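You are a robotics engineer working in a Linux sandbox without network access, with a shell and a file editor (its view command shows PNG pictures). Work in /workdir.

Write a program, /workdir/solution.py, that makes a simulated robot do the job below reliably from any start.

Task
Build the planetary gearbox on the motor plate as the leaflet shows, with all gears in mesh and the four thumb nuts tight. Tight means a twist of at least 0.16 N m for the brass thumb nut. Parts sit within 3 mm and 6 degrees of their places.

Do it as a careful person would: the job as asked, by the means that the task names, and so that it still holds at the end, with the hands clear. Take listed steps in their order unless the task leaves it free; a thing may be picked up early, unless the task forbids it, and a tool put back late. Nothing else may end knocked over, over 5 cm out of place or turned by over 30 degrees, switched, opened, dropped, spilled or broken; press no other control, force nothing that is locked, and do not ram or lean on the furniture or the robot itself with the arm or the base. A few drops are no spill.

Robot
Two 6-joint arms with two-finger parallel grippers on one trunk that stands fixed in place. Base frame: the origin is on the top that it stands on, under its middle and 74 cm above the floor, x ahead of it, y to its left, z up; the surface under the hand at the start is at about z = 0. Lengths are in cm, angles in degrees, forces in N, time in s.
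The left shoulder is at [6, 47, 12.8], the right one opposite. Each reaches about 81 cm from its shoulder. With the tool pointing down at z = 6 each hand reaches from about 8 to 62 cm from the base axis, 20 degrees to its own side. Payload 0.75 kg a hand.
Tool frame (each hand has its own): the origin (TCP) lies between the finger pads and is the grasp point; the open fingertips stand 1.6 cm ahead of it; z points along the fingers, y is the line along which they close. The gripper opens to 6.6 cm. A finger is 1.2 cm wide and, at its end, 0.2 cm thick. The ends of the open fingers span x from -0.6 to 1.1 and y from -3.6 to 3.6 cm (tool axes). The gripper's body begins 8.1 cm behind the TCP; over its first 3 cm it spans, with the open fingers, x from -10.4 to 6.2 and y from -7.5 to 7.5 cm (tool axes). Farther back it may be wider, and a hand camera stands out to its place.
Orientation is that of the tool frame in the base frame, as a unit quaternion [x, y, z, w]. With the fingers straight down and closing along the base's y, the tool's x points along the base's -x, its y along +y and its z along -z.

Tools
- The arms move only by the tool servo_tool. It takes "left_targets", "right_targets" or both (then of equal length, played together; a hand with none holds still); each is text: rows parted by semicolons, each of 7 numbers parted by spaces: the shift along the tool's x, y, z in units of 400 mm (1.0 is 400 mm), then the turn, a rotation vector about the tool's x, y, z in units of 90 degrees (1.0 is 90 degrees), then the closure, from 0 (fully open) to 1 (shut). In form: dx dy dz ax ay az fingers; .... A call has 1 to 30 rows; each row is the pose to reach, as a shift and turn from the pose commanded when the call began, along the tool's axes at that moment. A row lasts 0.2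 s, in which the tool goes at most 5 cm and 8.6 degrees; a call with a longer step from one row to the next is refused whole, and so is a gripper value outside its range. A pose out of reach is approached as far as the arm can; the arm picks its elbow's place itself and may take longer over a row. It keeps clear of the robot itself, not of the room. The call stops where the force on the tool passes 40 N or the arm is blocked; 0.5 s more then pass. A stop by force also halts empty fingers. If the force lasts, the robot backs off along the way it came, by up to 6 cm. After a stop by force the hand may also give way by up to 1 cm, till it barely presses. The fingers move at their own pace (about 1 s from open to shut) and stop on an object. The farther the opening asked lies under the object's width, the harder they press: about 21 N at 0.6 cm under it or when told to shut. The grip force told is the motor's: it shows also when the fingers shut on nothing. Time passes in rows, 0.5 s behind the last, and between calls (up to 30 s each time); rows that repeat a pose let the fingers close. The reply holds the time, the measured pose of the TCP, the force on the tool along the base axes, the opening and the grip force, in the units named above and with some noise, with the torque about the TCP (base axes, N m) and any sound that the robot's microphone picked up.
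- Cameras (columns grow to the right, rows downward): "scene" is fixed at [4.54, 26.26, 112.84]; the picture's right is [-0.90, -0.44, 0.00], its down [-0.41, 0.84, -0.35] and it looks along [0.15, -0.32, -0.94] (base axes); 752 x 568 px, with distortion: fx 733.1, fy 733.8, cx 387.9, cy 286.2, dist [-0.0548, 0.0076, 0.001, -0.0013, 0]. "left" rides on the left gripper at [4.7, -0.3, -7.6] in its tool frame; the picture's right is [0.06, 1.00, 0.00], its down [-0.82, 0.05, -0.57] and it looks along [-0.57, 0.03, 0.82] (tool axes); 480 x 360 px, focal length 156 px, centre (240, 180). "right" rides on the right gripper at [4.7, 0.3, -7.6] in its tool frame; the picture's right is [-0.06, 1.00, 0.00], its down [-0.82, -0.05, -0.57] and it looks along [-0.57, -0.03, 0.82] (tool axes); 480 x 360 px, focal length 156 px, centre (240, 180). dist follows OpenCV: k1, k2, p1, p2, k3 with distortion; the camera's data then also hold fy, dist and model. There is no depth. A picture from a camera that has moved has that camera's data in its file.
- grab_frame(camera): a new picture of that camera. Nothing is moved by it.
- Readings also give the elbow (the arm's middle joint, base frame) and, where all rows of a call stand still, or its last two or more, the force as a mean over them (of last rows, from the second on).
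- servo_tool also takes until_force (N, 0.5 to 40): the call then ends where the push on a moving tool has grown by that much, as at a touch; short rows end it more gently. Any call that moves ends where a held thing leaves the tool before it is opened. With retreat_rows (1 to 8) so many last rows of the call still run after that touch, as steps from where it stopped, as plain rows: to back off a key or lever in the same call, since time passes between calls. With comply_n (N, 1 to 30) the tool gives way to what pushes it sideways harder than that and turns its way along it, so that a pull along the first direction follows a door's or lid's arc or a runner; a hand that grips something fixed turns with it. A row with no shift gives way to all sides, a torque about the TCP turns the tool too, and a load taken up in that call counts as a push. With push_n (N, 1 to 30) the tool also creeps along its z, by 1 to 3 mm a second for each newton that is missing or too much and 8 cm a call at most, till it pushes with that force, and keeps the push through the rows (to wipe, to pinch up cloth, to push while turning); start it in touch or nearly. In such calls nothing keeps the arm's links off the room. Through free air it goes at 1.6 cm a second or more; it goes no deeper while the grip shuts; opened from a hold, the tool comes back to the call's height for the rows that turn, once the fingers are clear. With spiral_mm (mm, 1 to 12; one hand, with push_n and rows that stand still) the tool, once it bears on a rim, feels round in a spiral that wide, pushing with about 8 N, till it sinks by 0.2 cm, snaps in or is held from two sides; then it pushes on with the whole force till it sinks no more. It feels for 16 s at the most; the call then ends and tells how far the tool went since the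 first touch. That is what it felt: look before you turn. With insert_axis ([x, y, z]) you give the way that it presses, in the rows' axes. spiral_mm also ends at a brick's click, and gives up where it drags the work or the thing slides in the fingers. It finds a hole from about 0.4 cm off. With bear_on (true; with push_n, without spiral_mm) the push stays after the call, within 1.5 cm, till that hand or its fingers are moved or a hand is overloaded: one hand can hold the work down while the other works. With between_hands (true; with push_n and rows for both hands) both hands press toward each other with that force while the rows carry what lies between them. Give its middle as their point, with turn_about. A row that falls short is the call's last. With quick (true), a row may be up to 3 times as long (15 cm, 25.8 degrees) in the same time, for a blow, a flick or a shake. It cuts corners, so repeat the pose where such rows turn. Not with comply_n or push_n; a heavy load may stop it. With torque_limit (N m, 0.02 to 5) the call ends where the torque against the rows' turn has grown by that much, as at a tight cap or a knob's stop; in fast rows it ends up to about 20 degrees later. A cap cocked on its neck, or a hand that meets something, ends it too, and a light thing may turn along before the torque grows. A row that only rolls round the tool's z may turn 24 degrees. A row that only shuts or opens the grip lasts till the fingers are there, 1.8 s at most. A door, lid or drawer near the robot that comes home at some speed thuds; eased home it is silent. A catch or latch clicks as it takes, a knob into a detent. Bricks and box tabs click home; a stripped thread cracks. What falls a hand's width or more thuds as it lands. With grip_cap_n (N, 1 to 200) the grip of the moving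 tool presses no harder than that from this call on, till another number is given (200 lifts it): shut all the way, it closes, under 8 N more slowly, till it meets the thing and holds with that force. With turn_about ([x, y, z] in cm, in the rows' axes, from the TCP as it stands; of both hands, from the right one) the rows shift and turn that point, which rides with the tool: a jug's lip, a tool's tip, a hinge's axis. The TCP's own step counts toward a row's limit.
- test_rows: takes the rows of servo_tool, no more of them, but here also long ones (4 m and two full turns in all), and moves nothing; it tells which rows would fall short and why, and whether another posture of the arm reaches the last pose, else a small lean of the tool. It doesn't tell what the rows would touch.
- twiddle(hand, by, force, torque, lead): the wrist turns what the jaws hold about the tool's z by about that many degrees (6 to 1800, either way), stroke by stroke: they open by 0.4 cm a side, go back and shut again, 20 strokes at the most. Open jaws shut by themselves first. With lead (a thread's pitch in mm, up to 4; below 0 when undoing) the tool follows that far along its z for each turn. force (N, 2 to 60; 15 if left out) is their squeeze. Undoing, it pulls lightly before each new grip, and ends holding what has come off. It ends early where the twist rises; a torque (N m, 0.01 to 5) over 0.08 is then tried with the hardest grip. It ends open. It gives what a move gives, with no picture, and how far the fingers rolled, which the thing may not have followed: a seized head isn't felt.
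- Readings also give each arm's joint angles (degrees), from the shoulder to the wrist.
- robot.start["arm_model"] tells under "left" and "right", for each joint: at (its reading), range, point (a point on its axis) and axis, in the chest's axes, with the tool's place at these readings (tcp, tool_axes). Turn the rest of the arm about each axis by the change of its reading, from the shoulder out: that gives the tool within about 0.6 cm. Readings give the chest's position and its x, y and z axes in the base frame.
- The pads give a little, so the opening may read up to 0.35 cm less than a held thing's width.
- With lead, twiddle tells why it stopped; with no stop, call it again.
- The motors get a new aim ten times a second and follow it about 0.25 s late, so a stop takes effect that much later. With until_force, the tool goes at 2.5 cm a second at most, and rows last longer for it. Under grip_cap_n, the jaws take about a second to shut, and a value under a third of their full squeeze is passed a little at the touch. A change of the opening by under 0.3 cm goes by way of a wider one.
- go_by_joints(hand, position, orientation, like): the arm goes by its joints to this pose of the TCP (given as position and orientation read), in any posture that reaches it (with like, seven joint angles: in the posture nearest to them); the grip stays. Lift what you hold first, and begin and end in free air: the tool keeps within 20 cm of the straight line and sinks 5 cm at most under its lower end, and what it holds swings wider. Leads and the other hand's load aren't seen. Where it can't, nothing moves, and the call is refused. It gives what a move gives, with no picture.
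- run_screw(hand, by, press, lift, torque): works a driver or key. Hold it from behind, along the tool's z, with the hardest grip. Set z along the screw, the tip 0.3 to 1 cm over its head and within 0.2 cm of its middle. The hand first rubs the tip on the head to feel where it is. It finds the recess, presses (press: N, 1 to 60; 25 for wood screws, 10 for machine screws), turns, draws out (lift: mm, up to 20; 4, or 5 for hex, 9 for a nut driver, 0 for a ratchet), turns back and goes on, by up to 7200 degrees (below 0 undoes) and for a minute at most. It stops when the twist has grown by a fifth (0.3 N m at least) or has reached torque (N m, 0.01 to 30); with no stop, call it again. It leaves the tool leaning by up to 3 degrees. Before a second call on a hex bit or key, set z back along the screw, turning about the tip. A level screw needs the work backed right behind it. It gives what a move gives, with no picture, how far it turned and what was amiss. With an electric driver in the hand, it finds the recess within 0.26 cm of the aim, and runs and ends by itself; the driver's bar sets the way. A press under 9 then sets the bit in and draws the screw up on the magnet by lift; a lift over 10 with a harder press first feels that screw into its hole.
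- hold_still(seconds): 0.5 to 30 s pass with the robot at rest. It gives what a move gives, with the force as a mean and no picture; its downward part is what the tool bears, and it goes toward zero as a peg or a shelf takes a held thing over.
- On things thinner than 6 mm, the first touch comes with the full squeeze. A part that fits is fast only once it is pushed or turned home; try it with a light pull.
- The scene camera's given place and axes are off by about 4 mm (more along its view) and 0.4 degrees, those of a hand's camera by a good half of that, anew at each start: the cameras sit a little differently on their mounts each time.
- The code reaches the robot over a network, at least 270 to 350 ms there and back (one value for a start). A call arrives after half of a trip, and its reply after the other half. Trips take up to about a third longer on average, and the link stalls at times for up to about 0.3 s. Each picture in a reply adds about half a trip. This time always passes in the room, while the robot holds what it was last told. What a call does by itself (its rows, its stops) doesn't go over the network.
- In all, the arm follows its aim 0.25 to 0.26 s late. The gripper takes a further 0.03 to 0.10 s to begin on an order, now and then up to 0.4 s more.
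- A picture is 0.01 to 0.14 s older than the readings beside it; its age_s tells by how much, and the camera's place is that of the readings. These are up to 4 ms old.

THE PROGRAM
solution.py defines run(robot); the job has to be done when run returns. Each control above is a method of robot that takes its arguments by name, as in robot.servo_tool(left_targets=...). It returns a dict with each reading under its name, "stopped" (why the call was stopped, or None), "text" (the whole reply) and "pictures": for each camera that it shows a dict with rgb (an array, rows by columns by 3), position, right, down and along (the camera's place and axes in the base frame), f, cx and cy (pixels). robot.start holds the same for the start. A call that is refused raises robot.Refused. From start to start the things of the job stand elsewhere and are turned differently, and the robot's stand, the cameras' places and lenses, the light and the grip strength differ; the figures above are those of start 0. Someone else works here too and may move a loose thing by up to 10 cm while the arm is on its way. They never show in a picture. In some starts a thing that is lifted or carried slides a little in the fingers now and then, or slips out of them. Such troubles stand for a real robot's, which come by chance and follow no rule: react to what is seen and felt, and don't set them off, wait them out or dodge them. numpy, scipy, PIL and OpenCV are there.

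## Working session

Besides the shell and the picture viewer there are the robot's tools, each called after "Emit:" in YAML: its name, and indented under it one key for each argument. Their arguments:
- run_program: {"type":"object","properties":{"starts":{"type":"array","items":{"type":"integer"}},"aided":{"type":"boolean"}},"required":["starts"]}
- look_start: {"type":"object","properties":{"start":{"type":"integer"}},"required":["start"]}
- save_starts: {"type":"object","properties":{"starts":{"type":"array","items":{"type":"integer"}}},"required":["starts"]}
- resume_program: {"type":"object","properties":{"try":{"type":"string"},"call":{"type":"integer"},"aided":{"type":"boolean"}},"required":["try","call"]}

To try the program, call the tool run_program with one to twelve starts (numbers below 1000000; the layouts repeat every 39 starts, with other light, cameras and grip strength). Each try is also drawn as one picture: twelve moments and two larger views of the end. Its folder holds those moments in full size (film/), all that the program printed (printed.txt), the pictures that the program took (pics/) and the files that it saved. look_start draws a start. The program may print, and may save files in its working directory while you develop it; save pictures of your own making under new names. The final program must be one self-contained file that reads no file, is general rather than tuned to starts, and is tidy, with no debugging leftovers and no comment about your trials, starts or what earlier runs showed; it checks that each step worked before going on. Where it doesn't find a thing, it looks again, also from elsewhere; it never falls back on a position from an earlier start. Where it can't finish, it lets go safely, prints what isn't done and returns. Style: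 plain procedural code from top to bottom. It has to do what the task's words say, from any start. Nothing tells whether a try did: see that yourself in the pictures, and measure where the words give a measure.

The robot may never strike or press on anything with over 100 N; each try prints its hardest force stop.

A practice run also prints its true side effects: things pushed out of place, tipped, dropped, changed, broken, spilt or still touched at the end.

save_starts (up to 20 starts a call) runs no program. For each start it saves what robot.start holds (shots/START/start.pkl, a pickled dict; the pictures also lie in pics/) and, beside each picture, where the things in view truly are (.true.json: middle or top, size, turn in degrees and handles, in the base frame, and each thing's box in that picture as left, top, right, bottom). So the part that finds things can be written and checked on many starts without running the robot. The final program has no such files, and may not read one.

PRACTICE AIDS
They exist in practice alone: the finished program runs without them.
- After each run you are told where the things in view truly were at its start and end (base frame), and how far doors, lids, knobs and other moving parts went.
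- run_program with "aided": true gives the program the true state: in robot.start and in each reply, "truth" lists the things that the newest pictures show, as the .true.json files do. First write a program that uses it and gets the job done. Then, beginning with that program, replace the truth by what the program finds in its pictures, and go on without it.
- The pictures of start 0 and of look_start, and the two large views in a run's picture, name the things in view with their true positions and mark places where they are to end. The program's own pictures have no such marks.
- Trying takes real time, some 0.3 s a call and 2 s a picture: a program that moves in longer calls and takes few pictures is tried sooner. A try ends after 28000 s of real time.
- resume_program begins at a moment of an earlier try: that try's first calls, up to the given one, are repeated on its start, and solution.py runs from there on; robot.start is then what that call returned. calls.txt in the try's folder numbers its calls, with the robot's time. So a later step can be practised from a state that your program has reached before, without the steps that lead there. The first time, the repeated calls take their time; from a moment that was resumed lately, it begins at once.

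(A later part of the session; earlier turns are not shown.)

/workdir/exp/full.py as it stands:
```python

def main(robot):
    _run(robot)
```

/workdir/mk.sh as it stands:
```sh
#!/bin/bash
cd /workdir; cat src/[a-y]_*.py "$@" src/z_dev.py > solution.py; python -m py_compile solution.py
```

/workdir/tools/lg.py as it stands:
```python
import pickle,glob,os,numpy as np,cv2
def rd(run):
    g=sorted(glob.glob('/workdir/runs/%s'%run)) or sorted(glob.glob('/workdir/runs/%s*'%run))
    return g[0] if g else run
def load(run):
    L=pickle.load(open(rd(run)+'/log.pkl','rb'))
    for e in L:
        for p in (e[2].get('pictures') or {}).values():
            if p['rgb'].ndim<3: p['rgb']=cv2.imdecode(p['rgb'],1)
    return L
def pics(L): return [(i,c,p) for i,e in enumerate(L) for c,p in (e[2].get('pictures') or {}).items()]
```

```bash
cd /workdir && cat src/e_survey.py src/f_plan.py
```

```text
# ---------------------------------------------------------------- finding things by their colours

BLOWN = 246  # a pixel with this much blue has lost its colour
SURE = 1.2  # the evidence from which a listed part counts as found


def ground(view, pixels, z):
    """Where the rays through these pixels come down to the height z; nan for rays that stay high."""
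    camera = view['camera']
    rays = (pixels - view['centre']) / view['f'] @ camera[:3, :2].T + camera[:3, 2]
    return camera[:3, 3] + rays * (z - camera[2, 3]) / np.where(rays[..., 2:] < -0.15, rays[..., 2:], np.nan)


def learn_wood(views):
    """The colour of the table's wood as each camera renders it, as ratios to its blue, and whether it is blown."""
    points = grid(np.arange(5, 42), np.arange(-60, 60), [0])[None]
    for name in {view['name'] for view in views}:
        colours = np.concatenate([sample(view['image'], project(view, view['camera'], points))[0]
                                  for view in views if view['name'] == name])
        JOB['dazzled'][name] = (colours[:, 2] >= BLOWN).sum() > 0.3 * np.isfinite(colours[:, 2]).sum()
        colours = colours[(colours[:, 2] > 50) & (colours[:, 0] < 215) & (colours[:, 0] > 1.22 * colours[:, 2])]
        JOB['wood'][name] = np.median(colours / colours[:, 2:], 0) if len(colours) > 30 else np.array([1.5, 1.28, 1])


def colour_masks(view):
    """Sorts the pixels by how they differ from wood of the same blue and from the wood round them."""
    image = view['image'] + 3
    blue = image[..., 2]
    like = blue[..., None] * JOB['wood'][view['name']]
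    like = np.where(like < 205, like, 205 + 50 * np.tanh((like - 205) / 50))
    warmth = (image[..., 0] - like[..., 0]) / (np.maximum(like[..., 0] - blue, 0) + 6)
    yellow = np.log(image[..., 1] / like[..., 1])
    red = np.log(image[..., 0] / like[..., 0]) - yellow
    light = np.log(image.mean(-1))
    blown, dazzled = blue >= BLOWN, JOB['dazzled'][view['name']]
    wood = np.where(blown, dazzled, (warmth > -0.42) & (yellow < 0.25) & (abs(red) < 0.14) & (light > 3.5))
    weight = cv2.blur(np.float32(wood), (41, 41)) + 1e-3
    light -= (cv2.blur(np.float32(np.where(wood, light, 0)), (41, 41)) + 1e-3 * 5) / weight
    white = np.where(blown, not dazzled, warmth < -0.55) & (red > -0.4) & (red < 0.05)
    table = (warmth > -0.42) & (abs(yellow) < 0.3) & (abs(red) < 0.3) & (light > -1.1)
    return {'wood': wood & (light > -0.9),
            'flat': table | (red < -0.45),
            'blown': blown,
            'grey': white & (light < -0.2),
            'sun': (red > 0.2) & (yellow > 0.05),
            'bearing': (red > 0.08) & (yellow < -0.03) & (light > -1.2),
            'planet': white & (light > -0.9),
            'ring': red < -0.45,
            'spacer': (light < -0.85) & (yellow < 0.15) & (abs(red) < 0.45),
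            'brace': white & (light > -0.5),
            'nut': (yellow > 0.28) & (red < 0.2)}


def mask_of(view, name):
    """A colour mask of a view as a picture that is nan where the view is blanked."""
    if 'masks' not in view:
        view['masks'] = colour_masks(view)
    return view['masks'][name] + 0 * view['image'][..., 0]


def from_above(view, name, xs, ys, z):
    """A colour mask redrawn on a level grid."""
    points = np.dstack([*np.meshgrid(xs, ys, indexing='ij'), np.full((len(xs), len(ys)), z)])
    return sample(mask_of(view, name), project(view, view['camera'], points))


def spot_plate(view, near, reach):
    """Where round this place the picture best shows a grey square of the plate's size with wood round it."""
    xs, ys = (np.arange(-half - 10, half + 10, 0.25) + middle for middle, half in zip(near, reach))
    grey, wood = (np.nan_to_num(from_above(view, name, xs, ys, PLATE_TOP)) for name in ('grey', 'wood'))
    inner, outer = (60, 60), (72, 72)
    border = (cv2.blur(wood, outer) * 72 ** 2 - cv2.blur(wood, inner) * 60 ** 2) / (72 ** 2 - 60 ** 2)
    score = (cv2.blur(grey - wood, inner) + 0.5 * border)[40:-40, 40:-40]
    row, column = np.unravel_index(score.argmax(), score.shape)
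    return np.array([xs[row + 40], ys[column + 40], 0]), score.max()


def silhouette(view, kind, frame, margin=0.0):
    low, high = 0.7 * margin * np.array([-1, 1]) * (frame[2, 2] < 0.9) + [0, PARTS[kind]['height']]
    points = [polar(radius + margin, np.arange(24) * np.pi / 12, np.interp(z, [0, PARTS[kind]['height']], [low, high]))
              for radius, z in PARTS[kind]['profile']]
    return cv2.convexHull(np.float32(project(view, view['camera'], apply(frame, np.concatenate(points)))))[:, 0]


def wood_round(view, kind, frame):
    """The share of a part's surroundings that is bare table."""
    margin = 0.3 + 2.5 * np.linalg.norm(frame[:3, 3] - view['camera'][:3, 3]) / view['f']
    return np.nan_to_num(sample(mask_of(view, 'wood'), silhouette(view, kind, frame, margin))).mean()


def centroid(outline):
    moments = cv2.moments(outline)
    return np.array([moments['m10'], moments['m01']]) / max(moments['m00'], 1e-6)


def loose_part(kind, place, evidence, weight, arms):
    """An entry for the list of loose parts; arms is a complex number that turns four times as fast as the part."""
    return {'kind': kind, 'place': place * [1, 1, 0], 'evidence': evidence, 'weight': weight, 'arms': weight * arms,
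            'tilt': 0, 'tried': [], 'doubts': 0, 'relays': 0}


def match_patch(view, kind, hull, place, tilt):
    """Centres a part's silhouette on a patch; gives how well the two agree, and the part's place."""
    for _ in range(2):
        middle = centroid(silhouette(view, kind, resting(kind, place, tilt)))
        place = place + np.r_[(ground(view, centroid(hull), 1) - ground(view, middle, 1))[:2], 0, 0]
    if not np.isfinite(place).all():
        return 0, place
    frame = resting(kind, place, tilt)
    outline = silhouette(view, kind, frame)
    shared = cv2.intersectConvexConvex(hull, outline)[0]
    overlap = shared / (cv2.contourArea(hull) + cv2.contourArea(outline) - shared)
    return overlap * wood_round(view, kind, frame) ** 3, place


def find_parts(view):
    """The patches that have a part's colour, size and shape, and wood round them."""
    found = []
    for kind, part in PARTS.items():
        tilts = part.get('rests', ())[:1] if kind in JOB['lost'] else ()
        lies = [(0, 0)] + [(tilt, turn) for tilt in tilts for turn in (0, 90)]
        mask = np.uint8(mask_of(view, kind) > 0)
        labels, boxes, middles = cv2.connectedComponentsWithStats(cv2.dilate(mask, np.ones((2, 2))))[1:]
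        for label in np.flatnonzero(boxes[1:, 4] > 20) + 1:
            middle = ground(view, middles[label], part['height'] / 2)
            distance = np.linalg.norm(middle - view['camera'][:3, 3])
            if not (distance < 0.42 * view['f'] and -12 < middle[0] < 80 and abs(middle[1]) < 90):
                continue
            pixels = np.argwhere((labels == label) & (mask > 0))[:, None, ::-1]
            hull = cv2.convexHull(np.float32(pixels + [[0.4, 0], [-0.4, 0], [0, 0.4], [0, -0.4]]).reshape(-1, 2))[:, 0]
            spread = (ground(view, pixels, middle[2]) - middle) @ [1, 1j, 0]
            start = np.r_[middle[:2], 0, np.angle(np.nansum(spread ** 2)) / 2]
            match, place = max((match_patch(view, kind, hull, start + [0, 0, 0, turn * DEG], tilt * DEG)
                                for tilt, turn in lies), key=lambda one: one[0])
            if match > 0.35 and part['filled'][0] < len(pixels) / cv2.contourArea(hull) < part['filled'][1]:
                weight = (view['camera'][2, 3] / distance ** 2) ** 2
                found.append(dict(loose_part(kind, place[:3], match ** 2, weight, (spread ** 4).mean()),
                                  pixel=project(view, view['camera'], place[:3] + UP * middle[2])))
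    return found


def fallen_pose(view, kind, near):
    """The tilt and the place of a part that this picture shows fallen over rather than upright, or None."""
    fits = []
    for tilt in np.array((0,) + PARTS[kind]['rests']) * DEG:
        turns = np.arange(0, 360, 20 if np.sin(tilt) > 0.1 else 360) * DEG
        start = best_match(view, kind, np.r_[near[:3], 0], 1.2, turns, tilt)
        fit = fit_part(view, kind, start, start, [1, 1, 0.1], tilt=tilt)
        frame = resting(kind, fit['x'], tilt)
        edges = outline_edges(kind, invert(frame) @ view['camera'])
        score = fit['share'] + edge_scores(view, frame, edges, np.zeros((1, 3)))[0]
        fits.append((score + 0.1 * (tilt == 0), tilt, fit, frame))
    score, tilt, fit, frame = max(fits, key=lambda one: one[0])
    say('   rests', ['%.0f: %.2f %.2f' % (one[1] / DEG, one[0], one[2]['share']) for one in fits], round(wood_round(view, kind, frame), 2))
    return (tilt, fit['x']) if tilt and score > LOOKS[kind]['fallen'] and wood_round(view, kind, frame) > 0.6 else None


def radius_of(kind):
    return max(radius for radius, _ in PARTS[kind]['profile'])


def note_parts(view):
    """Adds what a picture shows to the list of loose parts."""
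    for new in find_parts(view):
        for old in JOB['parts']:
            apart = np.linalg.norm(old['place'] - new['place'])
            if old['kind'] == new['kind'] and apart < 1.1 + radius_of(new['kind']) * (not old['doubts']):
                for name in ('weight', 'evidence', 'arms'):
                    old[name] += new[name]
                old['place'] = old['place'] + (new['place'] - old['place']) * new['weight'] / old['weight']
                break
        else:
            if np.abs(new['place'][:2] - JOB['plate'][:2]).max() > PLATE_HALF:
                JOB['parts'].append(new)


def calibrate_on_parts(hand, views):
    """Fits the errors of an arm that is too far from the plate to the parts that the other cameras have placed."""
    known = {kind: [part['place'][:2] for part in JOB['parts'] if part['kind'] == kind] for kind in PARTS}
    marks = [[new for new in find_parts(view) if known[new['kind']]] for view in views]
    found = [new for some in marks for new in some]

    def places(errors):
        moved = [dict(view, camera=true_tool(hand, view['q'], errors) @ camera_mount(hand, errors)) for view in views]
        return np.array([ground(view, new['pixel'], PARTS[new['kind']]['height'] / 2)[:2]
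                         for view, some in zip(moved, marks) for new in some])

    x = ARM[hand]['errors']
    for scale in (5, 4, 3, 2, 1.5, 1, 1, 0.7) if found else ():
        goals = np.array([min(known[new['kind']], key=lambda one: np.linalg.norm(one - place))
                          for new, place in zip(found, places(x))])
        weights = scale / (scale ** 2 + ((places(x) - goals) ** 2).sum(1, keepdims=True))
        x, _ = solve(lambda y: np.r_[y / ERROR_SPREAD, np.nan_to_num(weights * (places(y) - goals)).ravel()], x, 1)
    ARM[hand]['errors'] = x


# ---------------------------------------------------------------- the map of what stands on the table

MAP_X, MAP_Y = np.arange(-20, 90, 0.5), np.arange(-100, 100, 0.5)


def robot_posts():
    """The arms' feet and the scene camera's pole as upright tubes: x, y, inner radius, outer radius, top."""
    feet = [(*arm['shoulder'][:2], -9, radius, top)
            for arm in ARM.values() for radius, top in ((FOOT_RADIUS, FOOT_TOP), (7.3, 15))]
    return feet + [(0, 0, -9, 7.3, 3.5), (0, 0, -9, 5.8, 100)]


def map_distance(place):
    return np.hypot(MAP_X[:, None] - place[0], MAP_Y - place[1])


def bare_table(views):
    """The map's cells that most pictures show as bare table, and those of the plate and the robot."""
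    votes = 0
    for view in views:
        flat, blown = (from_above(view, name, MAP_X, MAP_Y, 0) for name in ('flat', 'blown'))
        told = (blown < 0.5) & (map_distance(view['camera'][:, 3]) < 1.3 * view['camera'][2, 3])
        votes += told * ((flat > 0.5) - 0.45) * (3 if view['name'] == 'scene' else 1)
    plate = np.maximum(abs(MAP_X[:, None] - JOB['plate'][0]), abs(MAP_Y - JOB['plate'][1])) < PLATE_HALF + 2.5
    robot = (MAP_X[:, None] < 0) | np.any([map_distance(post) < post[3] + 1 for post in robot_posts()], 0)
    return (votes > 0) | plate | robot


def map_table():
    """The room left at each height. What is neither bare table nor a part rises away from the robot like a leaflet."""
    spots = [(part['evidence'], map_distance(part['place']) < radius_of(part['kind']) + 1.7) for part in JOB['parts']]
    JOB['bare'] |= np.any([spot for evidence, spot in spots if evidence > SURE], 0)
    taken = cv2.morphologyEx(np.uint8(~JOB['bare']), cv2.MORPH_OPEN, np.ones((3, 3)))
    labels, boxes = cv2.connectedComponentsWithStats(taken)[1:3]
    large = cv2.morphologyEx(taken * (boxes[labels, 4] > 1500), cv2.MORPH_CLOSE, np.ones((21, 1))) > 0
    JOB['bare'] |= np.any([spot for _, spot in spots], 0) & ~large
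    taken = cv2.morphologyEx(np.uint8(~JOB['bare']), cv2.MORPH_OPEN, np.ones((3, 3))) | large
    heights = np.zeros(taken.shape, np.float32)
    for row in range(1, len(MAP_X)):
        heights[row] = taken[row] * np.clip(heights[row - 1] + 0.5 * 1.7, 2.5, 22)
    layers = [np.uint8(heights > level) for level in range(24)]
    JOB['room'] = np.array([cv2.distanceTransform(1 - layer, cv2.DIST_L2, 3)
                            - cv2.distanceTransform(layer, cv2.DIST_L2, 3) for layer in layers]) / 2


# ---------------------------------------------------------------- poses and ways that touch nothing

JOINT_LIMITS = np.array([[-168, -100, 6, -168, -100, -166], [168, 66, 170, 168, 121, 166]]) * DEG
HOVER, OPEN_BY, RELAY_COST = 4.5, 2.2, 2.5
TURNS = np.arange(0, 360, 15) * DEG

# To stand a fallen part up: the end from which the hand comes, its lean, and how far it can then swing.
RIGHTINGS = ((0, -50, 95), (0, -35, 80), (0, -15, 60), (0, 10, 35), (1, 43, 95), (1, 25, 60), (1, 0, 35))

# Points on the gripper's body and its camera, in the tool's frame.
BODY = np.concatenate([grid(np.linspace(-2.3, 2.3, 4), np.linspace(-8.5, 8.5, 18), [-6.8]),
                       grid(np.linspace(2, 7, 6), np.linspace(-2.5, 2.5, 5), [-7.4, -11]),
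                       grid(np.linspace(-10.5, -4, 6), np.linspace(-3.5, 3.5, 7), [-8.6]),
                       grid([-12.5], np.linspace(-3.5, 3.5, 7), [-10, -15])])


def gripper_points(opening):
    points = [BODY]
    for up in np.arange(0, 8, 0.6):
        xs = np.linspace(max(-0.15 - 0.39 * up, -2.8), 0.86 + 0.2 * up + (up > 5), 2 + int(up))
        ys = opening / 2 + np.array([0.1 * up, min(0.22 + 0.43 * up, 2.6)])
        points.append(grid(xs, np.r_[ys, -ys], [TIP - up]))
    return np.concatenate(points)


def seat_of(kind, index):
    """The middle of a fitted part's foot, in the plate's frame."""
    return polar(ORBIT * (PARTS[kind]['count'] == 4), (index + 0.5) * np.pi / 2, PARTS[kind]['seat'])


def part_posts(kind, x, y, z):
    """A part that stands at this place as upright tubes."""
    return [(x, y, 6.3 if kind == 'ring' else -9, radius, z + top) for radius, top in PARTS[kind]['profile'][1:]]


def gearbox_posts():
    """The pins and the fitted parts as upright tubes, in the plate's frame."""
    posts = [(*seat_of('nut', index)[:2], -9, 0.4, PIN_TOP) for index in range(4)]
    for kind, index in JOB['built']:
        x, y, z = seat_of(kind, index)
        if kind == 'brace':
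            posts += [(*seat_of('nut', k)[:2] * share, -9, 1.0, z + 1) for k in range(4) for share in (0.3, 0.65, 1)]
        else:
            posts += part_posts(kind, x, y, z)
    return np.array(posts)


def known_posts(apart_from=None, within=0.5):
    """The gearbox, the loose parts and the robot's own posts as upright tubes."""
    gearbox = gearbox_posts()
    gearbox[:, [0, 1, 4]] = apply(plate_frame(), gearbox[:, [0, 1, 4]])
    posts = [post for part in JOB['parts'] if part['evidence'] > 0.3
             for post in part_posts(part['kind'], *part['place'])]
    posts = np.r_[gearbox, posts + robot_posts()]
    return posts if apart_from is None else posts[np.hypot(*(posts[:, :2] - apart_from[:2]).T) > within]


def post_gaps(points, posts):
    """The gap between each point and each post; the posts are along the first axis."""
    x, y, z = np.moveaxis(np.float32(points), -1, 0)
    for post_x, post_y, inner, outer, top in np.float32(posts):
        distance = np.sqrt((x - post_x) ** 2 + (y - post_y) ** 2)
        yield np.maximum(np.maximum(distance - outer, inner - distance), z - top)


def gaps(points, posts):
    """For each set of points, the gap to the plate, its board, the unknown things and each post."""
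    x, y, z = np.moveaxis(np.float32(points), -1, 0)
    across, along = abs(x - JOB['plate'][0]), abs(y - JOB['plate'][1])
    cells = [np.clip(index, 0, size - 1).astype(int)
             for index, size in zip((z - 0.5, 2 * (x - MAP_X[0]) + 0.5, 2 * (y - MAP_Y[0]) + 0.5), JOB['room'].shape)]
    out = [np.maximum(np.maximum(across, along) - PLATE_HALF, z - PLATE_TOP),
           np.maximum(np.maximum(across - BOARD_HALF[0], along - BOARD_HALF[1]), z - 1.3),
           JOB['room'][tuple(cells)] - 0.8 - 0.08 * np.minimum(z, 12)]
    return np.stack([gap.min(-1) for some in (out, post_gaps(points, posts)) for gap in some], -1)


def placed(tools, points):
    tools = np.array(tools)
    return points @ tools[:, :3, :3].transpose(0, 2, 1) + tools[:, None, :3, 3]


def clear_way(hand, goal, lowest):
    """The lowest and shortest way to a pose that keeps the hand and its load clear of everything."""
    arm = ARM[hand]
    if JOB['room'] is None:
        return route(hand, tool_now(hand), goal, max(lowest, 17), 80)
    ways = [route(hand, tool_now(hand), goal, height, farthest)
            for height in (8, 12, 17, 22, 28) if height >= lowest for farthest in (80, 46, 34)]
    points, posts = gripper_points(arm['width'])[::2], known_posts()
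    if arm['held']:
        radii = np.linspace(0, radius_of(arm['held']['kind']) + 0.3, 6)[:, None]
        points = np.r_[points, apply(arm['held']['grip'], polar(radii, np.arange(20) * np.pi / 10).reshape(-1, 3))]

    def cost(way):
        tight = np.maximum(2 - gaps(placed(way, points), posts).min(0), 0)
        return (tight ** 2).sum() + 0.02 * len(way) + 0.01 * np.mean([tool[2, 3] for tool in way])

    return min(ways, key=cost)


def travel(hand, goal):
    """Goes to a pose, by a higher way if the first is stopped; False if it isn't reached or the load is lost."""
    for lowest in (0, 22):
        know_command(hand)
        if follow(hand, [joints_for(hand, tool) for tool in clear_way(hand, goal, lowest)]):
            return True
        if ARM[hand]['held'] and not holds(hand):
            return False
    return np.linalg.norm(tool_now(hand)[:3, 3] - goal[:3, 3]) < 2


def grasp(kind, style):
    """The tool's pose in the frame of a part; the style is its lean and, on the ring, the side of the middle."""
    (lean, side), (tip, along, _) = style, PARTS[kind]['grip']
    rotation = facing(45 * DEG * (kind == 'brace'), lean * DEG)
    tips = np.array([0, side * RING_WALL, tip + 0.5 * abs(np.sin(lean * DEG))])
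    return pose(rotation, tips - rotation @ [along, 0, TIP])


def width_of(part):
    """How wide a listed part is where it is taken."""
    return PARTS[part['kind']]['waist'][1] if part['tilt'] else PARTS[part['kind']]['grip'][2]


def fallen_grasp(kind, frame, yaw, lean, depth=0.45):
    """The tool's pose with its fingertips this far past the waist of a fallen part, or else just off the table."""
    waist, rotation = apply(frame, UP * PARTS[kind]['waist'][0]), facing(yaw, lean)
    depth = min(depth, (waist[2] - 0.1 - 0.5 * abs(np.sin(lean))) / np.cos(lean))
    return pose(rotation, waist - rotation @ [0.35, 0, TIP - depth])


def crowding(kind, place, tools, width):
    """For each of these poses of the tool round a part of this width, how close it comes to other things."""
    on_plate = place[2] > 3
    points = placed(tools, gripper_points(min(width + (0.8 if on_plate else OPEN_BY), FULL_OPENING)))
    posts = known_posts(place, 0.5 if on_plate else min(radius_of(kind) + 0.5, 3))
    posts = posts[np.hypot(*(posts[:, :2] - place[:2]).T) - posts[:, 3] < 20]
    room = np.c_[gaps(points, posts)[:, int(on_plate):], points[:, :len(BODY), 2].min(1) - 1]
    return (4 * np.maximum(0.9 - room, 0) ** 2 + 5 * (room < 0.1)).sum(1)


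def strain(hand, tool, headroom=2.5):
    """How awkward a pose, and one that much higher, is for the arm; inf where it can't take them."""
    longest = max(span(hand, tool), span(hand, shifted(tool, UP * headroom)))
    if longest >= LONGEST_SPAN:
        return np.inf
    q = joints_for(hand, tool)
    allowed = ((q > JOINT_LIMITS[0]) & (q < JOINT_LIMITS[1])).all()
    return 0.3 * max(longest - 58.5, 0) + 0.15 * q[5] ** 2 if allowed else np.inf


def grasp_options(kind, place, turn, headroom=2.5, hands=HANDS):
    """For each hand and style, the cost and the turn of the best grasp of a part that stands at this place."""
    turns, options = turn + TURNS[::6 if kind == 'brace' else 1], {}
    sides = (-1, 1) if kind == 'ring' else (0,)
    for style in [(lean, side) for lean in (0, 10, -10, 20, -20, 30, -30, 40) for side in sides]:
        tools = [standing(np.r_[place, one]) @ grasp(kind, style) for one in turns]
        shared = crowding(kind, place, tools, PARTS[kind]['grip'][2]) + (style[0] / (16 if place[2] > 3 else 35)) ** 2
        for hand in hands:
            costs = shared + [strain(hand, tool, headroom) for tool in tools]
            if costs.min() < np.inf:
                options[hand, style] = costs.min(), turns[costs.argmin()]
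    return options


def doubt(part, key):
    """What earlier misses and a poor view add to the cost of taking a part with this hand and style."""
    return (len(part['tried']) + part['tried'].count(key) ** 3 + 3 * part['doubts'] + 2 * (part['evidence'] < 1.5)
            + 5 * JOB['dazzled'][key[0]])


def pick_options(part):
    x, y = min(((part['place'] - arm['shoulder'])[:2] for arm in ARM.values()), key=np.linalg.norm)
    first_turn = np.angle(part['arms']) / 4 if part['kind'] == 'brace' else np.arctan2(y, x)
    options = grasp_options(part['kind'], part['place'], first_turn)
    return {key: (cost + doubt(part, key), turn) for key, (cost, turn) in options.items()}


def seat_options(kind, index):
    options = grasp_options(kind, apply(plate_frame(), seat_of(kind, index)), JOB['plate'][2] + 45 * DEG,
                            PIN_TOP + 0.5 - PARTS[kind]['seat'], JOB['placers'])
    return {key: value for key, value in options.items() if kind != 'nut' or key[1][0] == 0}


def best_pair(first, second):
    """The cost, and the hand and style, of the best grip that serves at both ends of a move."""
    return min(((first[key][0] + second[key][0], key) for key in first if key in second), default=(np.inf, None))


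def free_spots(kind, hands, near):
    """The ten best bare places on the table for these hands."""
    spots = grid(np.arange(9, 52, 3.0), np.arange(-45, 46, 3.0), [0])
    room = gaps(spots[:, None], known_posts()).min(1) - radius_of(kind)
    room -= 9 * (np.abs(spots[:, :2] - JOB['plate'][:2]).max(1) < PLATE_HALF + radius_of(kind) + 4)
    costs = 0.03 * np.linalg.norm(spots - near, axis=1) + np.maximum(4.5 - room, 0) ** 2
    for hand in hands:
        costs += (0.1 * (np.hypot(*(spots[:, :2] - ARM[hand]['shoulder'][:2]).T) - 37)) ** 2
    return [spots[k] for k in np.argsort(costs)[:10] if room[k] > 1]


def candidates(kind):
    """The listed parts of a kind, the surest first."""
    return sorted((part for part in JOB['parts'] if part['kind'] == kind and part['evidence'] > 0.12),
                  key=lambda part: (part['doubts'], -part['evidence']))


def righting_moves(part):
    """The ways to take a fallen part with the hand leaning one way and set it down with the hand leaning the other."""
    kind, tilt, moves = part['kind'], part['tilt'], []
    wanted = min(tilt + 10 * DEG, (95 if kind == 'planet' else 80) * DEG)
    for turn in part['turn'] + TURNS[::1 if tilt > 3 else 12 if kind in ('spacer', 'bearing') else 24]:
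        frame = resting(kind, np.r_[part['place'], turn], tilt)
        for side, lean, swing in RIGHTINGS:
            tool, swing = fallen_grasp(kind, frame, turn + side * np.pi, lean * DEG), min(swing * DEG, wanted)
            shared = crowding(kind, part['place'], [tool], width_of(part))[0] + 7 * (wanted - swing)
            for key in ((hand, (lean, side)) for hand in HANDS):
                moves.append({'cost': shared + strain(key[0], tool, 4) + doubt(part, key), 'part': part, 'key': key,
                              'turn': turn, 'hold': invert(frame) @ tool, 'tilt': tilt - swing, 'spots': []})
    return moves


def choose_move(kind):
    """The easiest next move for a part of this kind: onto the plate, to a spot from which it gets there, or upright."""
    free = [index for index in range(PARTS[kind]['count']) if (kind, index) not in JOB['built']]
    parts = candidates(kind)[:len(free)]
    seats = {index: seat_options(kind, index) for index in free}
    easiest = min(seats.values(), key=lambda options: min(options.values(), default=(np.inf,)))
    picks = [(part, pick_options(part)) for part in parts if not part['tilt']]
    moves = [move for part in parts if part['tilt'] for move in righting_moves(part)]
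    for part, options in picks:
        for index in free:
            cost, key = best_pair(options, seats[index])
            if key:
                moves.append({'cost': cost, 'part': part, 'key': key, 'turn': options[key][1],
                              'hold': grasp(kind, key[1]), 'index': index, 'end turn': seats[index][key][1]})
    for part, options in picks if easiest else ():
        least = min(options.values(), default=(np.inf,))[0] + min(easiest.values())[0] + RELAY_COST
        if least < min((move['cost'] for move in moves), default=np.inf):
            for spot in free_spots(kind, [min(one, key=one.get)[0] for one in (options, easiest)], part['place']):
                there = grasp_options(kind, spot, 0)
                cost, key = best_pair(options, there)
                if key:
                    cost += best_pair(there, easiest)[0] + RELAY_COST + 3 * part['relays']
                    moves.append({'cost': cost, 'part': part, 'key': key, 'turn': options[key][1],
                                  'hold': grasp(kind, key[1]), 'spots': [spot]})
    return min((move for move in moves if move['cost'] < np.inf), key=lambda move: move['cost'], default=None)
```

```bash
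cd /workdir && cat src/g_start.py src/z_dev.py; ls runs/045_start132 runs/045_start140 tools; cat tools/fp.py tools/replay.py
```

```text
# ---------------------------------------------------------------- getting to know the table

# Where each hand looks from: heading and distance from its shoulder, and lean.
SURVEY = ((30, 19, 10), (10, 19, -12), (-20, 19, 10), (-45, 19, -12), (-70, 19, 10), (-100, 19, -12),
          (-85, 46, 10), (-45, 46, 10), (-5, 46, 10), (35, 46, 10))

# Where it looks at the plate from: how far back, how high, yaw and lean.
PLATE_VIEWS = ((0, 19, 0, 0), (1, 16, 70, 0), (1, 16, -70, 0), (3, 16, 0, 20), (12, 24, 0, 0),
               (2, 18, 35, -10), (2, 18, -35, 10))


def outward(hand):
    return 1 if hand == 'left' else -1


def park(hand):
    want_opening(hand, FULL_OPENING)
    travel(hand, stance_pose(hand, [outward(hand) * 5 * DEG, 22, 24, 0, 0]))


def take_turn(hand):
    """Gets the other hand out of this one's way."""
    if JOB['busy'] not in (None, hand):
        park(JOB['busy'])
    JOB['busy'] = hand


def survey(turn=0):
    """Pictures of the whole table from both hands and, with the hands drawn back, from the scene camera."""
    views = []
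    for hand in HANDS:
        take_turn(hand)
        want_opening(hand, FULL_OPENING)
        for heading, distance, lean in SURVEY:
            travel(hand, stance_pose(hand, [outward(hand) * heading * DEG, distance, 29, turn * DEG, lean * DEG]))
            views.append(look(hand))
    take_turn(None)
    return views + [plain_view('scene', JOB['robot'].grab_frame(camera='scene')['pictures']['scene'])]


def plate_viewpoint(hand, back, z, yaw, lean):
    """A pose that looks at the plate from this far back, or from farther and higher if the arm is too short."""
    offset = JOB['plate'][:2] - ARM[hand]['shoulder'][:2]
    for short in np.arange(0, 40, 0.5):
        far = min(short / 10, 1)
        slant = np.clip(np.arctan2(back + short + 7, z + 6 * far) - 20 * DEG, lean * DEG, 40 * DEG)
        tool = stance_pose(hand, [np.arctan2(offset[1], offset[0]), np.hypot(*offset) - back - short, z + 6 * far,
                                  yaw * (1 - 0.6 * far) * DEG, slant])
        if span(hand, tool) < LONGEST_SPAN - 1:
            break
    return tool


def learn_arm(hand):
    """Looks at the plate from several sides to find the arm's errors; gives the pictures."""
    take_turn(hand)
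    views, count = [], 0
    for viewpoint in PLATE_VIEWS:
        travel(hand, plate_viewpoint(hand, *viewpoint))
        views.append(look(hand))
        place = spot_plate(views[-1], JOB['plate'], (8, 8))[0]
        fit = fit_plate(views[-1], invert(plate_frame(place)) @ views[-1]['camera'], (12, 8, 4, 2, 2),
                        np.r_[[0.08] * 3, [1.5] * 3] / (1 + (count > 0)))
        say(hand, 'plate', place, fit['x'] * [57, 57, 57, 1, 1, 1], fit['sides'], round(fit['share'], 2))
        if fit['sides'] >= 3 and fit['share'] > 0.68:
            note_sighting(views[-1], fit)
            calibrate()
            count += 1
        if count == 5:
            break
    if count >= 3:
        JOB['placers'].append(hand)
    say(hand, ARM[hand]['errors'][:6] / DEG, JOB['plate'])
    return views


def get_ready():
    """Finds the plate, the arms' errors, the parts and what stands in the way; False if the plate isn't found."""
    for hand in HANDS:
        seat_camera(hand, [JOB['robot'].start['pictures'][hand]])
        park(hand)
    for turn in (0, 40):
        views = survey(turn)
        learn_wood(views)
        guesses = [spot_plate(view, [30, 5], (17, 45)) for view in views]
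        JOB['plate'] = JOB['plate guess'] = max(guesses, key=lambda guess: guess[1])[0]
        for hand in HANDS:
            if np.hypot(*(JOB['plate'] - ARM[hand]['shoulder'])[:2]) < 69:
                views += learn_arm(hand)
        if JOB['placers']:
            break
        JOB['sightings'].clear()
    else:
        return False
    scene, (guess, _) = views[2 * len(SURVEY)], guesses[-1]
    JOB['scene shift'] = (JOB['plate'] - guess) * [1, 1, 0] * (np.hypot(*(JOB['plate'] - guess)[:2]) < 3)
    scene['camera'] = shifted(scene['camera'], JOB['scene shift'])
    for name in sorted(HANDS + ('scene',), key=lambda name: (name not in JOB['placers'], name != 'scene')):
        own = [view for view in views if view['name'] == name]
        if name in HANDS and name not in JOB['placers']:
            calibrate_on_parts(name, [place_view(view) for view in own])
        for view in own:
            note_parts(view if view is scene else place_view(view))
    JOB['bare'] = bare_table(views)
    return True

import pickle, traceback, time, os
LOG = []
OUT = open('trace.txt', 'a')
np.set_printoptions(precision=2, suppress=True, linewidth=220)
NAMES = {'sun': 'sun gear', 'planet': 'planet gear', 'spacer': 'pin spacer', 'bearing': 'planet bearing', 'ring': 'ring gear', 'brace': 'cross brace', 'nut': 'brass thumb nut'}
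DEV = {'first': 0}
def say(*a): print('%4d' % (len(LOG) - 1 + DEV['first']), *a, file=OUT, flush=True)
class Spy:
    def __init__(s, robot): s.r = robot; s.start = robot.start; s.Refused = robot.Refused; s.truth = robot.start.get('truth') or []; s.last = robot.start; LOG.append(('start', {}, robot.start))
    def __getattr__(s, name):
        def f(**k):
            r = getattr(s.r, name)(**k)
            e = dict(r)
            if r.get('pictures'): e['pictures'] = {c: dict(p, rgb=cv2.imencode('.png', p['rgb'])[1]) for c, p in r['pictures'].items()}
            LOG.append((name, k, e, {h: {n: (v.copy() if hasattr(v, 'copy') else v) for n, v in ARM[h].items()} for h in HANDS}, JOB.get('plate')))
            if r.get('truth'): s.truth = r['truth']
            if 'clock' in r: s.last = r
            odd = {a: b for a, b in r.items() if not a.startswith(('left_', 'right_', 'chest', 'text', 'truth', 'pictures', 'clock', 'left joints', 'right joints', 'stopped', 'taken', 'stops so'))}
            if (r['stopped'] and 'torque grew' not in r['stopped']) or odd: say('!!', name, r['stopped'], odd)
            return r
        return f
def tru(kind, frame):
    T = [t for t in JOB['robot'].truth if t['name'] == NAMES[kind]]
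    if not T: return ''
    t = min(T, key=lambda t: np.hypot(*(np.array(t['centre'][:2]) - frame[:2, 3])))
    return 'TRUE %s yaw %s tilt %s z %s' % (t['centre'][:2], t['yaw'], t['tilt'], t['foot_top_z'][0])
def force(h): return JOB['robot'].last[h + '_wrist_force']
def checkpoint():
    job = {k: v for k, v in JOB.items() if k not in ('robot', 'room')}
    if not DEV.get('room'): DEV['room'] = 1; np.savez_compressed('room.npz', room=JOB['room'].clip(-30, 30).astype(np.float16))
    pickle.dump((ARM, job), open('state_%d.pkl' % (len(LOG) - 1 + DEV['first']), 'wb'))
_choose = choose_move
def choose_move(kind):
    checkpoint(); say('t', JOB['robot'].last.get('clock')); return _choose(kind)
def restore(robot, run, call):
    arm, job = pickle.load(open('/workdir/runs/%s/state_%d.pkl' % (run, call), 'rb'))
    JOB.update(job, robot=robot, room=np.load('/workdir/runs/%s/room.npz' % run)['room'].astype(np.float32)); DEV['first'] = call
    for h in HANDS: ARM[h].update(arm[h])
    for p in JOB['parts']: p.setdefault('tried', []); p.setdefault('relays', 0); p.setdefault('tilt', 0)
    JOB.setdefault('lost', []); JOB.setdefault('dazzled', dict(left=False, right=False, scene=False))
_run = run
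def run(robot):
    try: main(Spy(robot))
    except Exception: say(traceback.format_exc()); print("crashed")
    finally: pickle.dump(LOG, open('log.pkl', 'wb'))
runs/045_start132:
calls.txt
film
film.png
pics
printed.txt
solution.py

runs/045_start140:
calls.txt
film
film.png
pics
printed.txt
solution.py

tools:
ds.py
evd.py
falsefall.py
finds.py
fing.py
fing2.py
fit0.py
fp.py
fr.py
geo.py
jl.py
kin0.py
kin1.py
kin2.py
lg.py
lint.py
loc.py
maps.py
mem.py
mont.py
mp.py
mp2.py
mp3.py
mpc.py
opt.py
ov.py
pics.py
plates.py
pv.py
pvf.py
pvg.py
pvl.py
pvm.py
pvp.py
pvs.py
pvt.py
replay.py
rg.py
rg2.py
rg3.py
rt.py
rt2.py
rt3.py
rt4.py
rt5.py
rt6.py
rt7.py
sat.py
seatev.py
seatev2.py
seatset.py
seq.py
sfp.py
show.py
show2.py
sm.sh
sv.py
t1.py
t10.py
t11.py
t12.py
t13.py
t14.py
t2.py
t20.py
t21.py
t22.py
t23.py
t24.py
t25.py
t3.py
t30.py
t31.py
t32.py
t33.py
t34.py
t35.py
t36.py
t37.py
t38.py
t39.py
t4.py
t40.py
t41.py
t42.py
t43.py
t44.py
t45.py
t46.py
t47.py
t48.py
t5.py
t6.py
t7.py
t8.py
t9.py
"""fp.py cols scale run n n n: pictures of a final-build run by file number"""
import sys, glob; sys.path.insert(0,'/workdir/tools')
from ds import *
ims=[];lab=[]
for n in sys.argv[4:]:
    for f in glob.glob(rd(sys.argv[3])+'/pics/%03d_*.png'%int(n)):
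        im=cv2.imread(f)
        if im.shape[1]>480: im=cv2.resize(im,(480,362),interpolation=cv2.INTER_AREA)[:360]
        ims.append(im); lab.append(n)
mont(ims,'/workdir/view/a.png',int(sys.argv[1]),float(sys.argv[2]),lab)
"""replays a dev run's replies to solution.py and reports the first call that differs"""
import sys,pickle,time,numpy as np,cv2
def num(v):
    return np.array(v.replace(';',' ').split(),float) if isinstance(v,str) and v[:1] in '-0123456789' else v
class Differs(BaseException): pass
for run in sys.argv[1:]:
    L=pickle.load(open('/workdir/runs/%s/log.pkl'%run,'rb')); G={}
    exec(compile(open('/workdir/solution.py').read(),'solution','exec'),G)
    class Robot:
        class Refused(Exception): pass
        start=L[0][2]; n=0
        def __getattr__(s,name):
            def f(**k):
                s.n+=1; nm,kk,r=L[s.n][:3]
                same=nm==name and set(k)==set(kk) and all((np.shape(num(k[a]))==np.shape(num(kk[a])) and np.allclose(num(k[a]),num(kk[a]),atol=2e-4)) if not isinstance(num(k[a]),str) else k[a]==kk[a] for a in k)
                if not same: raise Differs('call %d %s / %s'%(s.n,name,nm))
                r={a:b for a,b in r.items() if a!='truth'}
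                if r.get('pictures'): r['pictures']={c:dict(p,rgb=cv2.imdecode(p['rgb'],1)) for c,p in r['pictures'].items()}
                return r
            return f
    R=Robot(); t=time.time()
    try: G['run'](R); print(run,'same',R.n,'of',len(L)-1,round(time.time()-t))
    except Differs as e: print(run,'DIFFERS',e)
```

```bash
cd /workdir && ./mk.sh exp/full.py && cat tools/sm.sh && cat runs/045_start132/printed.txt runs/045_start140/printed.txt
```

```text
#!/bin/bash
# short summary of a batch
for d in /workdir/runs/$1_*; do echo "== $(basename $d) $(grep -c seated $d/trace.txt) seated, $(grep ' t ' $d/trace.txt | tail -1) $(tail -1 $d/printed.txt | cut -c1-80)"; grep -E "LOST|NOT |SURVEY|Error|!! |RETRY|ASIDE|CAUGHT|SLID" $d/trace.txt | sed 's/servo_tool//; s/the commanded pose is now the measured one//' | cut -c1-${2:-130} | head -${3:-7}; done
Not fitted: 2 nut
Not fitted: 1 nut
```

Emit:
run_program:
  starts: [132,140]
  aided: true

```text
start 132: the program ran to its end; ended at 1443 s after 717 calls; force stops 0; side effects: none; picture: runs/046_start132/film.png
truly, at the start (base frame, cm): sun gear middle [40.3, -14.5, 1.7], turned 46.0 degrees; planet bearing middle [47.8, 15.8, 0.6], turned 72.0 degrees; planet gear middle [6.2, 17.1, 1.2], turned 147.0 degrees; pin spacer middle [37.4, -2.1, 1.3], turned 108.0 degrees; planet bearing middle [48.3, 21.3, 0.6], turned -110.0 degrees; planet gear middle [17.7, 23.9, 1.2], turned 33.0 degrees; pin spacer middle [41.7, -1.7, 1.3], turned 142.0 degrees; planet bearing middle [17.3, -6.5, 0.6], turned 27.0 degrees; planet gear middle [17.7, 13.9, 1.2], turned 120.0 degrees; pin spacer middle [39.6, 14.5, 1.3], turned -17.0 degrees; planet bearing middle [45.0, 41.5, 0.6], turned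 39.0 degrees; planet gear middle [57.4, -0.3, 1.2], turned 50.0 degrees; pin spacer middle [45.3, 29.2, 1.3], turned -132.0 degrees; ring gear middle [29.5, 51.5, 1.2], turned -78.0 degrees; cross brace middle [38.6, 69.9, 0.5], turned -136.0 degrees; brass thumb nut middle [15.8, 35.4, 0.9], turned -140.0 degrees
truly, at the end (base frame, cm): sun gear middle [33.5, 30.0, 7.6], turned 162.0 degrees; planet gear middle [36.1, 32.7, 7.1], turned -121.0 degrees; planet gear middle [30.9, 32.7, 7.1], turned 49.0 degrees; planet gear middle [36.1, 27.4, 7.1], turned 147.0 degrees; pin spacer middle [30.9, 32.7, 8.4], turned -4.0 degrees; planet gear middle [30.9, 27.4, 7.1], turned -144.0 degrees; ring gear middle [33.4, 30.0, 7.0], turned -89.0 degrees; cross brace middle [33.5, 30.1, 10.2], turned -135.0 degrees; brass thumb nut middle [30.8, 32.7, 11.5], turned -133.0 degrees; brass thumb nut middle [36.2, 27.3, 11.5], turned -54.0 degrees; brass thumb nut middle [21.0, 68.8, 0.9], turned 51.0 degrees; brass thumb nut middle [13.9, 57.7, 0.9], turned 61.0 degrees; clamp nut middle [27.0, -40.0, 8.4], turned -90.0 degrees; scrap tray middle [27.5, -55.5, 1.5], turned -94.0 degrees; fan guard middle [27.0, -32.0, 6.2], turned -90.0 degrees; cooling fan middle [27.0, -32.0, 5.9], turned -90.0 degrees
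truly, parts that move: teal kit box right back ear turns from 90 (shut) to 0 (open) degrees: 0 at the start, 0 to 0 on the way, 0 at the end; teal kit box right lid wing turns from 90 (shut) to 0 (open) degrees: 0 at the start, 0 to 0 on the way, 0 at the end; teal kit box right side turns from 90 (shut) to 0 (open) degrees: 0 at the start, 0 to 0 on the way, 0 at the end; teal kit box back wall turns from 90 (shut) to 0 (open) degrees: -0 at the start, -0 to -0 on the way, -0 at the end
Not fitted: 2 nut

start 140: the program ran to its end; ended at 1402 s after 687 calls; force stops 0; side effects: none; picture: runs/046_start140/film.png
truly, at the start (base frame, cm): sun gear middle [30.9, -17.4, 1.7], turned -70.0 degrees; planet bearing middle [42.0, -5.2, 0.6], turned 127.0 degrees; planet gear middle [21.6, 24.7, 1.2], turned 128.0 degrees; pin spacer middle [11.9, 0.6, 1.3], turned -111.0 degrees; planet bearing middle [21.5, -8.4, 0.6], turned -18.0 degrees; planet gear middle [18.7, 10.6, 1.2], turned 37.0 degrees; pin spacer middle [54.6, -8.5, 1.3], turned 178.0 degrees; planet bearing middle [30.4, -5.0, 0.6], turned -47.0 degrees; planet gear middle [36.3, -1.5, 1.2], turned 93.0 degrees; pin spacer middle [36.1, 5.2, 1.3], turned 173.0 degrees; planet bearing middle [45.4, 15.3, 0.6], turned 72.0 degrees; planet gear middle [60.8, -12.2, 1.2], turned -19.0 degrees; pin spacer middle [54.9, -2.3, 1.3], turned -48.0 degrees; ring gear middle [34.0, 44.9, 1.2], turned -86.0 degrees; cross brace middle [28.9, 60.0, 0.5], turned -2.0 degrees; brass thumb nut middle [48.7, 54.2, 0.9], turned -152.0 degrees
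truly, at the end (base frame, cm): sun gear middle [33.5, 20.0, 7.6], turned 29.0 degrees; planet gear middle [36.1, 22.7, 7.1], turned -51.0 degrees; pin spacer middle [36.2, 22.7, 8.4], turned -103.0 degrees; planet gear middle [36.1, 17.4, 7.1], turned 57.0 degrees; planet gear middle [30.8, 22.6, 7.1], turned 97.0 degrees; pin spacer middle [30.8, 17.3, 8.4], turned -178.0 degrees; planet gear middle [30.9, 17.4, 7.1], turned 44.0 degrees; pin spacer middle [30.9, 22.7, 8.4], turned 18.0 degrees; ring gear middle [33.4, 20.1, 7.0], turned -92.0 degrees; cross brace middle [33.5, 20.0, 10.2], turned -45.0 degrees; brass thumb nut middle [30.8, 22.7, 11.5], turned 160.0 degrees; brass thumb nut middle [36.1, 22.7, 11.5], turned -97.0 degrees; brass thumb nut middle [30.8, 17.4, 11.5], turned -108.0 degrees; brass thumb nut middle [36.1, 17.4, 11.5], turned -29.0 degrees; clamp nut middle [27.0, -50.0, 8.4], turned -90.0 degrees; fan guard middle [27.0, -42.0, 6.2], turned -90.0 degrees
The gearbox is built and its four nuts are tight.
```

```bash
cd /workdir && grep -vE "^ *[0-9]+ +(plate|above|worked|down|stroke|miss|locate|seated)" runs/046_start132/trace.txt | cut -c1-200 | tail -40; ls runs/046_start132 | tail -40; cat tools/ds.py | head -60; cat tools/mp3.py tools/mpc.py
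```

```text
 580 MOVE nut [23.64 83.98] left (0, 0) 0 2.3 0 TRUE [21.0, 68.8] yaw 51.0 tilt 0 z 0.0
 582    rests ['0: 0.74 0.28', '57: 0.65 0.31', '90: 0.94 0.49', '180: 0.69 0.30'] 0.81
 582    NOT THERE
 584    look round 0 1 2
 586    look round 100 1 2
 589    look round -100 1 2
 589 t 1191.3
 589 MOVE nut [23.66 83.96] left (0, 0) 0 7.3 0 TRUE [21.0, 68.8] yaw 51.0 tilt 0 z 0.0
 591    rests ['0: 0.79 0.33', '57: 0.60 0.29', '90: 0.88 0.44', '180: 0.70 0.31'] 0.81
 591    NOT THERE
 593    look round 0 1 2
 595    look round 100 1 2
 598    look round -100 1 2
 598 t 1212.0
 598 SURVEY
 641 t 1284.3
 641 SURVEY
 684 t 1357.9
 684 MOVE nut [20.87 68.91] left (-30, 0) [array([15., 12.,  0.])] 31.9 0 TRUE [13.9, 57.7] yaw 61.0 tilt 0 z 0.0
 686    rests ['0: 0.33 0.13', '57: 0.49 0.25', '90: 0.59 0.34', '180: 0.56 0.41'] 0.8
 688    rests ['0: 0.32 0.16', '57: 0.47 0.23', '90: 0.43 0.22', '180: 0.15 0.06'] 0.73
 688    NOT THERE close
 692    look round 0 1 2
 694    look round 100 1 2
 697    look round -100 1 2
 697 t 1389.6
 697 MOVE nut [23.05 85.09] left (-10, 0) [array([15., 12.,  0.])] 12.9 0 TRUE [21.0, 68.8] yaw 51.0 tilt 0 z 0.0
 700    rests ['0: 0.62 0.24', '57: 0.65 0.33', '90: 0.79 0.38', '180: 0.60 0.30'] 0.59
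 700    NOT THERE
 702    look round 0 1 2
 704    look round 100 1 2
 707    look round -100 1 2
 707 t 1413.8
 707 MOVE nut [23.65 83.92] left (-10, 0) [array([15., 12.,  0.])] 12.9 0 TRUE [21.0, 68.8] yaw 51.0 tilt 0 z 0.0
 709    rests ['0: 0.72 0.31', '57: 0.63 0.30', '90: 0.76 0.39', '180: 0.72 0.38'] 0.63
 709    NOT THERE
 711    look round 0 1 2
 713    look round 100 1 2
 716    look round -100 1 2
 716 t 1436.2
film.png
log.pkl
pics
printed.txt
room.npz
solution.py
state_104.pkl
state_125.pkl
state_143.pkl
state_163.pkl
state_182.pkl
state_200.pkl
state_218.pkl
state_236.pkl
state_254.pkl
state_276.pkl
state_297.pkl
state_315.pkl
state_335.pkl
state_355.pkl
state_376.pkl
state_395.pkl
state_444.pkl
state_497.pkl
state_508.pkl
state_518.pkl
state_561.pkl
state_570.pkl
state_58.pkl
state_580.pkl
state_589.pkl
state_598.pkl
state_641.pkl
state_684.pkl
state_697.pkl
state_707.pkl
state_716.pkl
state_72.pkl
state_95.pkl
trace.txt
"""load a run's views with its final calibration into the program's namespace"""
import sys,os,glob,pickle,numpy as np,cv2
sys.path.insert(0,'/workdir/tools')
from lg import *; from mont import mont
np.set_printoptions(precision=2,suppress=True,linewidth=200)
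def prog(files=None):
    G={}
    files=files or sorted(glob.glob('/workdir/src/[a-y]_*.py'))
    exec(compile(''.join(open(f).read() for f in files),'prog','exec'),G); G['say']=lambda *a:None
    return G
KIND={'sun gear':'sun','planet gear':'planet','pin spacer':'spacer','planet bearing':'bearing','ring gear':'ring','cross brace':'brace','brass thumb nut':'nut'}
def truth(L,upto=70):
    T=[]
    for e in L[:upto]:
        for t in e[2].get('truth') or []:
            if t['name'] in KIND and not any(k==KIND[t['name']] and np.hypot(*(p[:2]-t['centre'][:2]))<1 for k,p in T): T.append((KIND[t['name']],np.array(t['centre'])))
    return T
def views(G,run,upto=70):
    L=load(run)[:upto]
    class R: start=L[0][2]
    G['set_up'](R)
    for h in G['HANDS']: G['ARM'][h].update(L[-1][3][h]); G['ARM'][h]['width']=6.6
    G['JOB']['plate']=L[-1][4]
    V=[]
    for i,c,p in pics(L):
        v=G['plain_view'](c,p) if c=='scene' else G['make_view'](c,p)
        v['name']=c; v['i']=i; v['rgb']=p['rgb']; V.append(v)
    return L,V
"""maps of cached runs under the present code, over the scene picture: mp3.py cols run..."""
import sys,re; sys.path.insert(0,'/workdir/tools')
from ds import *
G=prog(sorted(glob.glob(os.environ.get('SRC','/workdir/src')+'/[a-y]_*.py'))); ims=[];lab=[]
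def loadc(run):
    arm,job,V=pickle.load(open(glob.glob('/workdir/cache/%s*'%run)[0],'rb'))
    G['JOB'].clear(); G['JOB'].update(job)
    for h in G['HANDS']: G['ARM'][h].update(arm[h])
    for v in V: v['image']=v['image'].astype(np.float32)
    return V
def draw(V,old=None):
    v=[v for v in V if v['name']=='scene'][-1]
    xs,ys=np.arange(75,-5,-0.25),np.arange(60,-60,-0.25)
    pts=np.dstack([*np.meshgrid(xs,ys,indexing='ij'),np.zeros((len(xs),len(ys)))])
    top=np.nan_to_num(G['sample'](v['image'],G['project'](v,v['camera'],pts)))[...,::-1].astype(np.uint8).copy()
    at=lambda room:(room<0).sum(0)[np.round((xs+20)*2).astype(int)][:,np.round((ys+100)*2).astype(int)]
    hh=at(G['JOB']['room'])
    col=cv2.applyColorMap(np.uint8(hh*10),cv2.COLORMAP_JET); top[hh>0]=(top[hh>0]*0.5+col[hh>0]*0.5)
    if old is not None: top[(at(old)>0)&(hh==0)]=(255,0,255)
    for p in G['JOB']['parts']:
        c=(int((60-p['place'][1])*4),int((75-p['place'][0])*4)); cv2.circle(top,c,int(G['radius_of'](p['kind'])*4)+2,(0,160,0) if p['evidence']>1.2 else (0,0,0),1)
    return top
if __name__=='__main__':
    for run in sys.argv[2:]:
        V=loadc(run); G['JOB']['dazzled']={}; G['learn_wood'](V[:21]); G['JOB']['bare']=G['bare_table'](V); G['map_table']()
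        ims.append(draw(V,np.load(rd(run)+'/room.npz')['room'])); lab.append(run)
    mont(ims,'/workdir/view/a.png',int(sys.argv[1]),1,lab)
"""cache per-view table masks of runs"""
import sys,re; sys.path.insert(0,'/workdir/tools')
from ds import *
G=prog()
for run in sys.argv[1:]:
    d=rd(run); st=glob.glob(d+'/state_*.pkl')
    if not st: continue
    s=min(int(re.findall(r'state_(\d+)',f)[0]) for f in st)
    arm,job=pickle.load(open(d+'/state_%d.pkl'%s,'rb'))
    L,V=views(G,run,s+1); V=V[3:]
    out=[]
    for h in G['HANDS']: G['ARM'][h].update(arm[h])
    for v in V:
        if v['name']=='scene': v['camera']=G['shifted'](v['camera'],job['scene shift'])
        else: G['place_view'](v)
        out.append({k:(cv2.imencode('.png',v[k])[1] if k=='rgb' else v[k]) for k in ('name','camera','f','centre','rgb') }|{'image':v['image'].astype(np.float16)})
        del out[-1]['rgb']
    pickle.dump((arm,job,out),open('/workdir/cache/%s.pkl'%os.path.basename(d),'wb'))
    print(run,len(out),flush=True)
```

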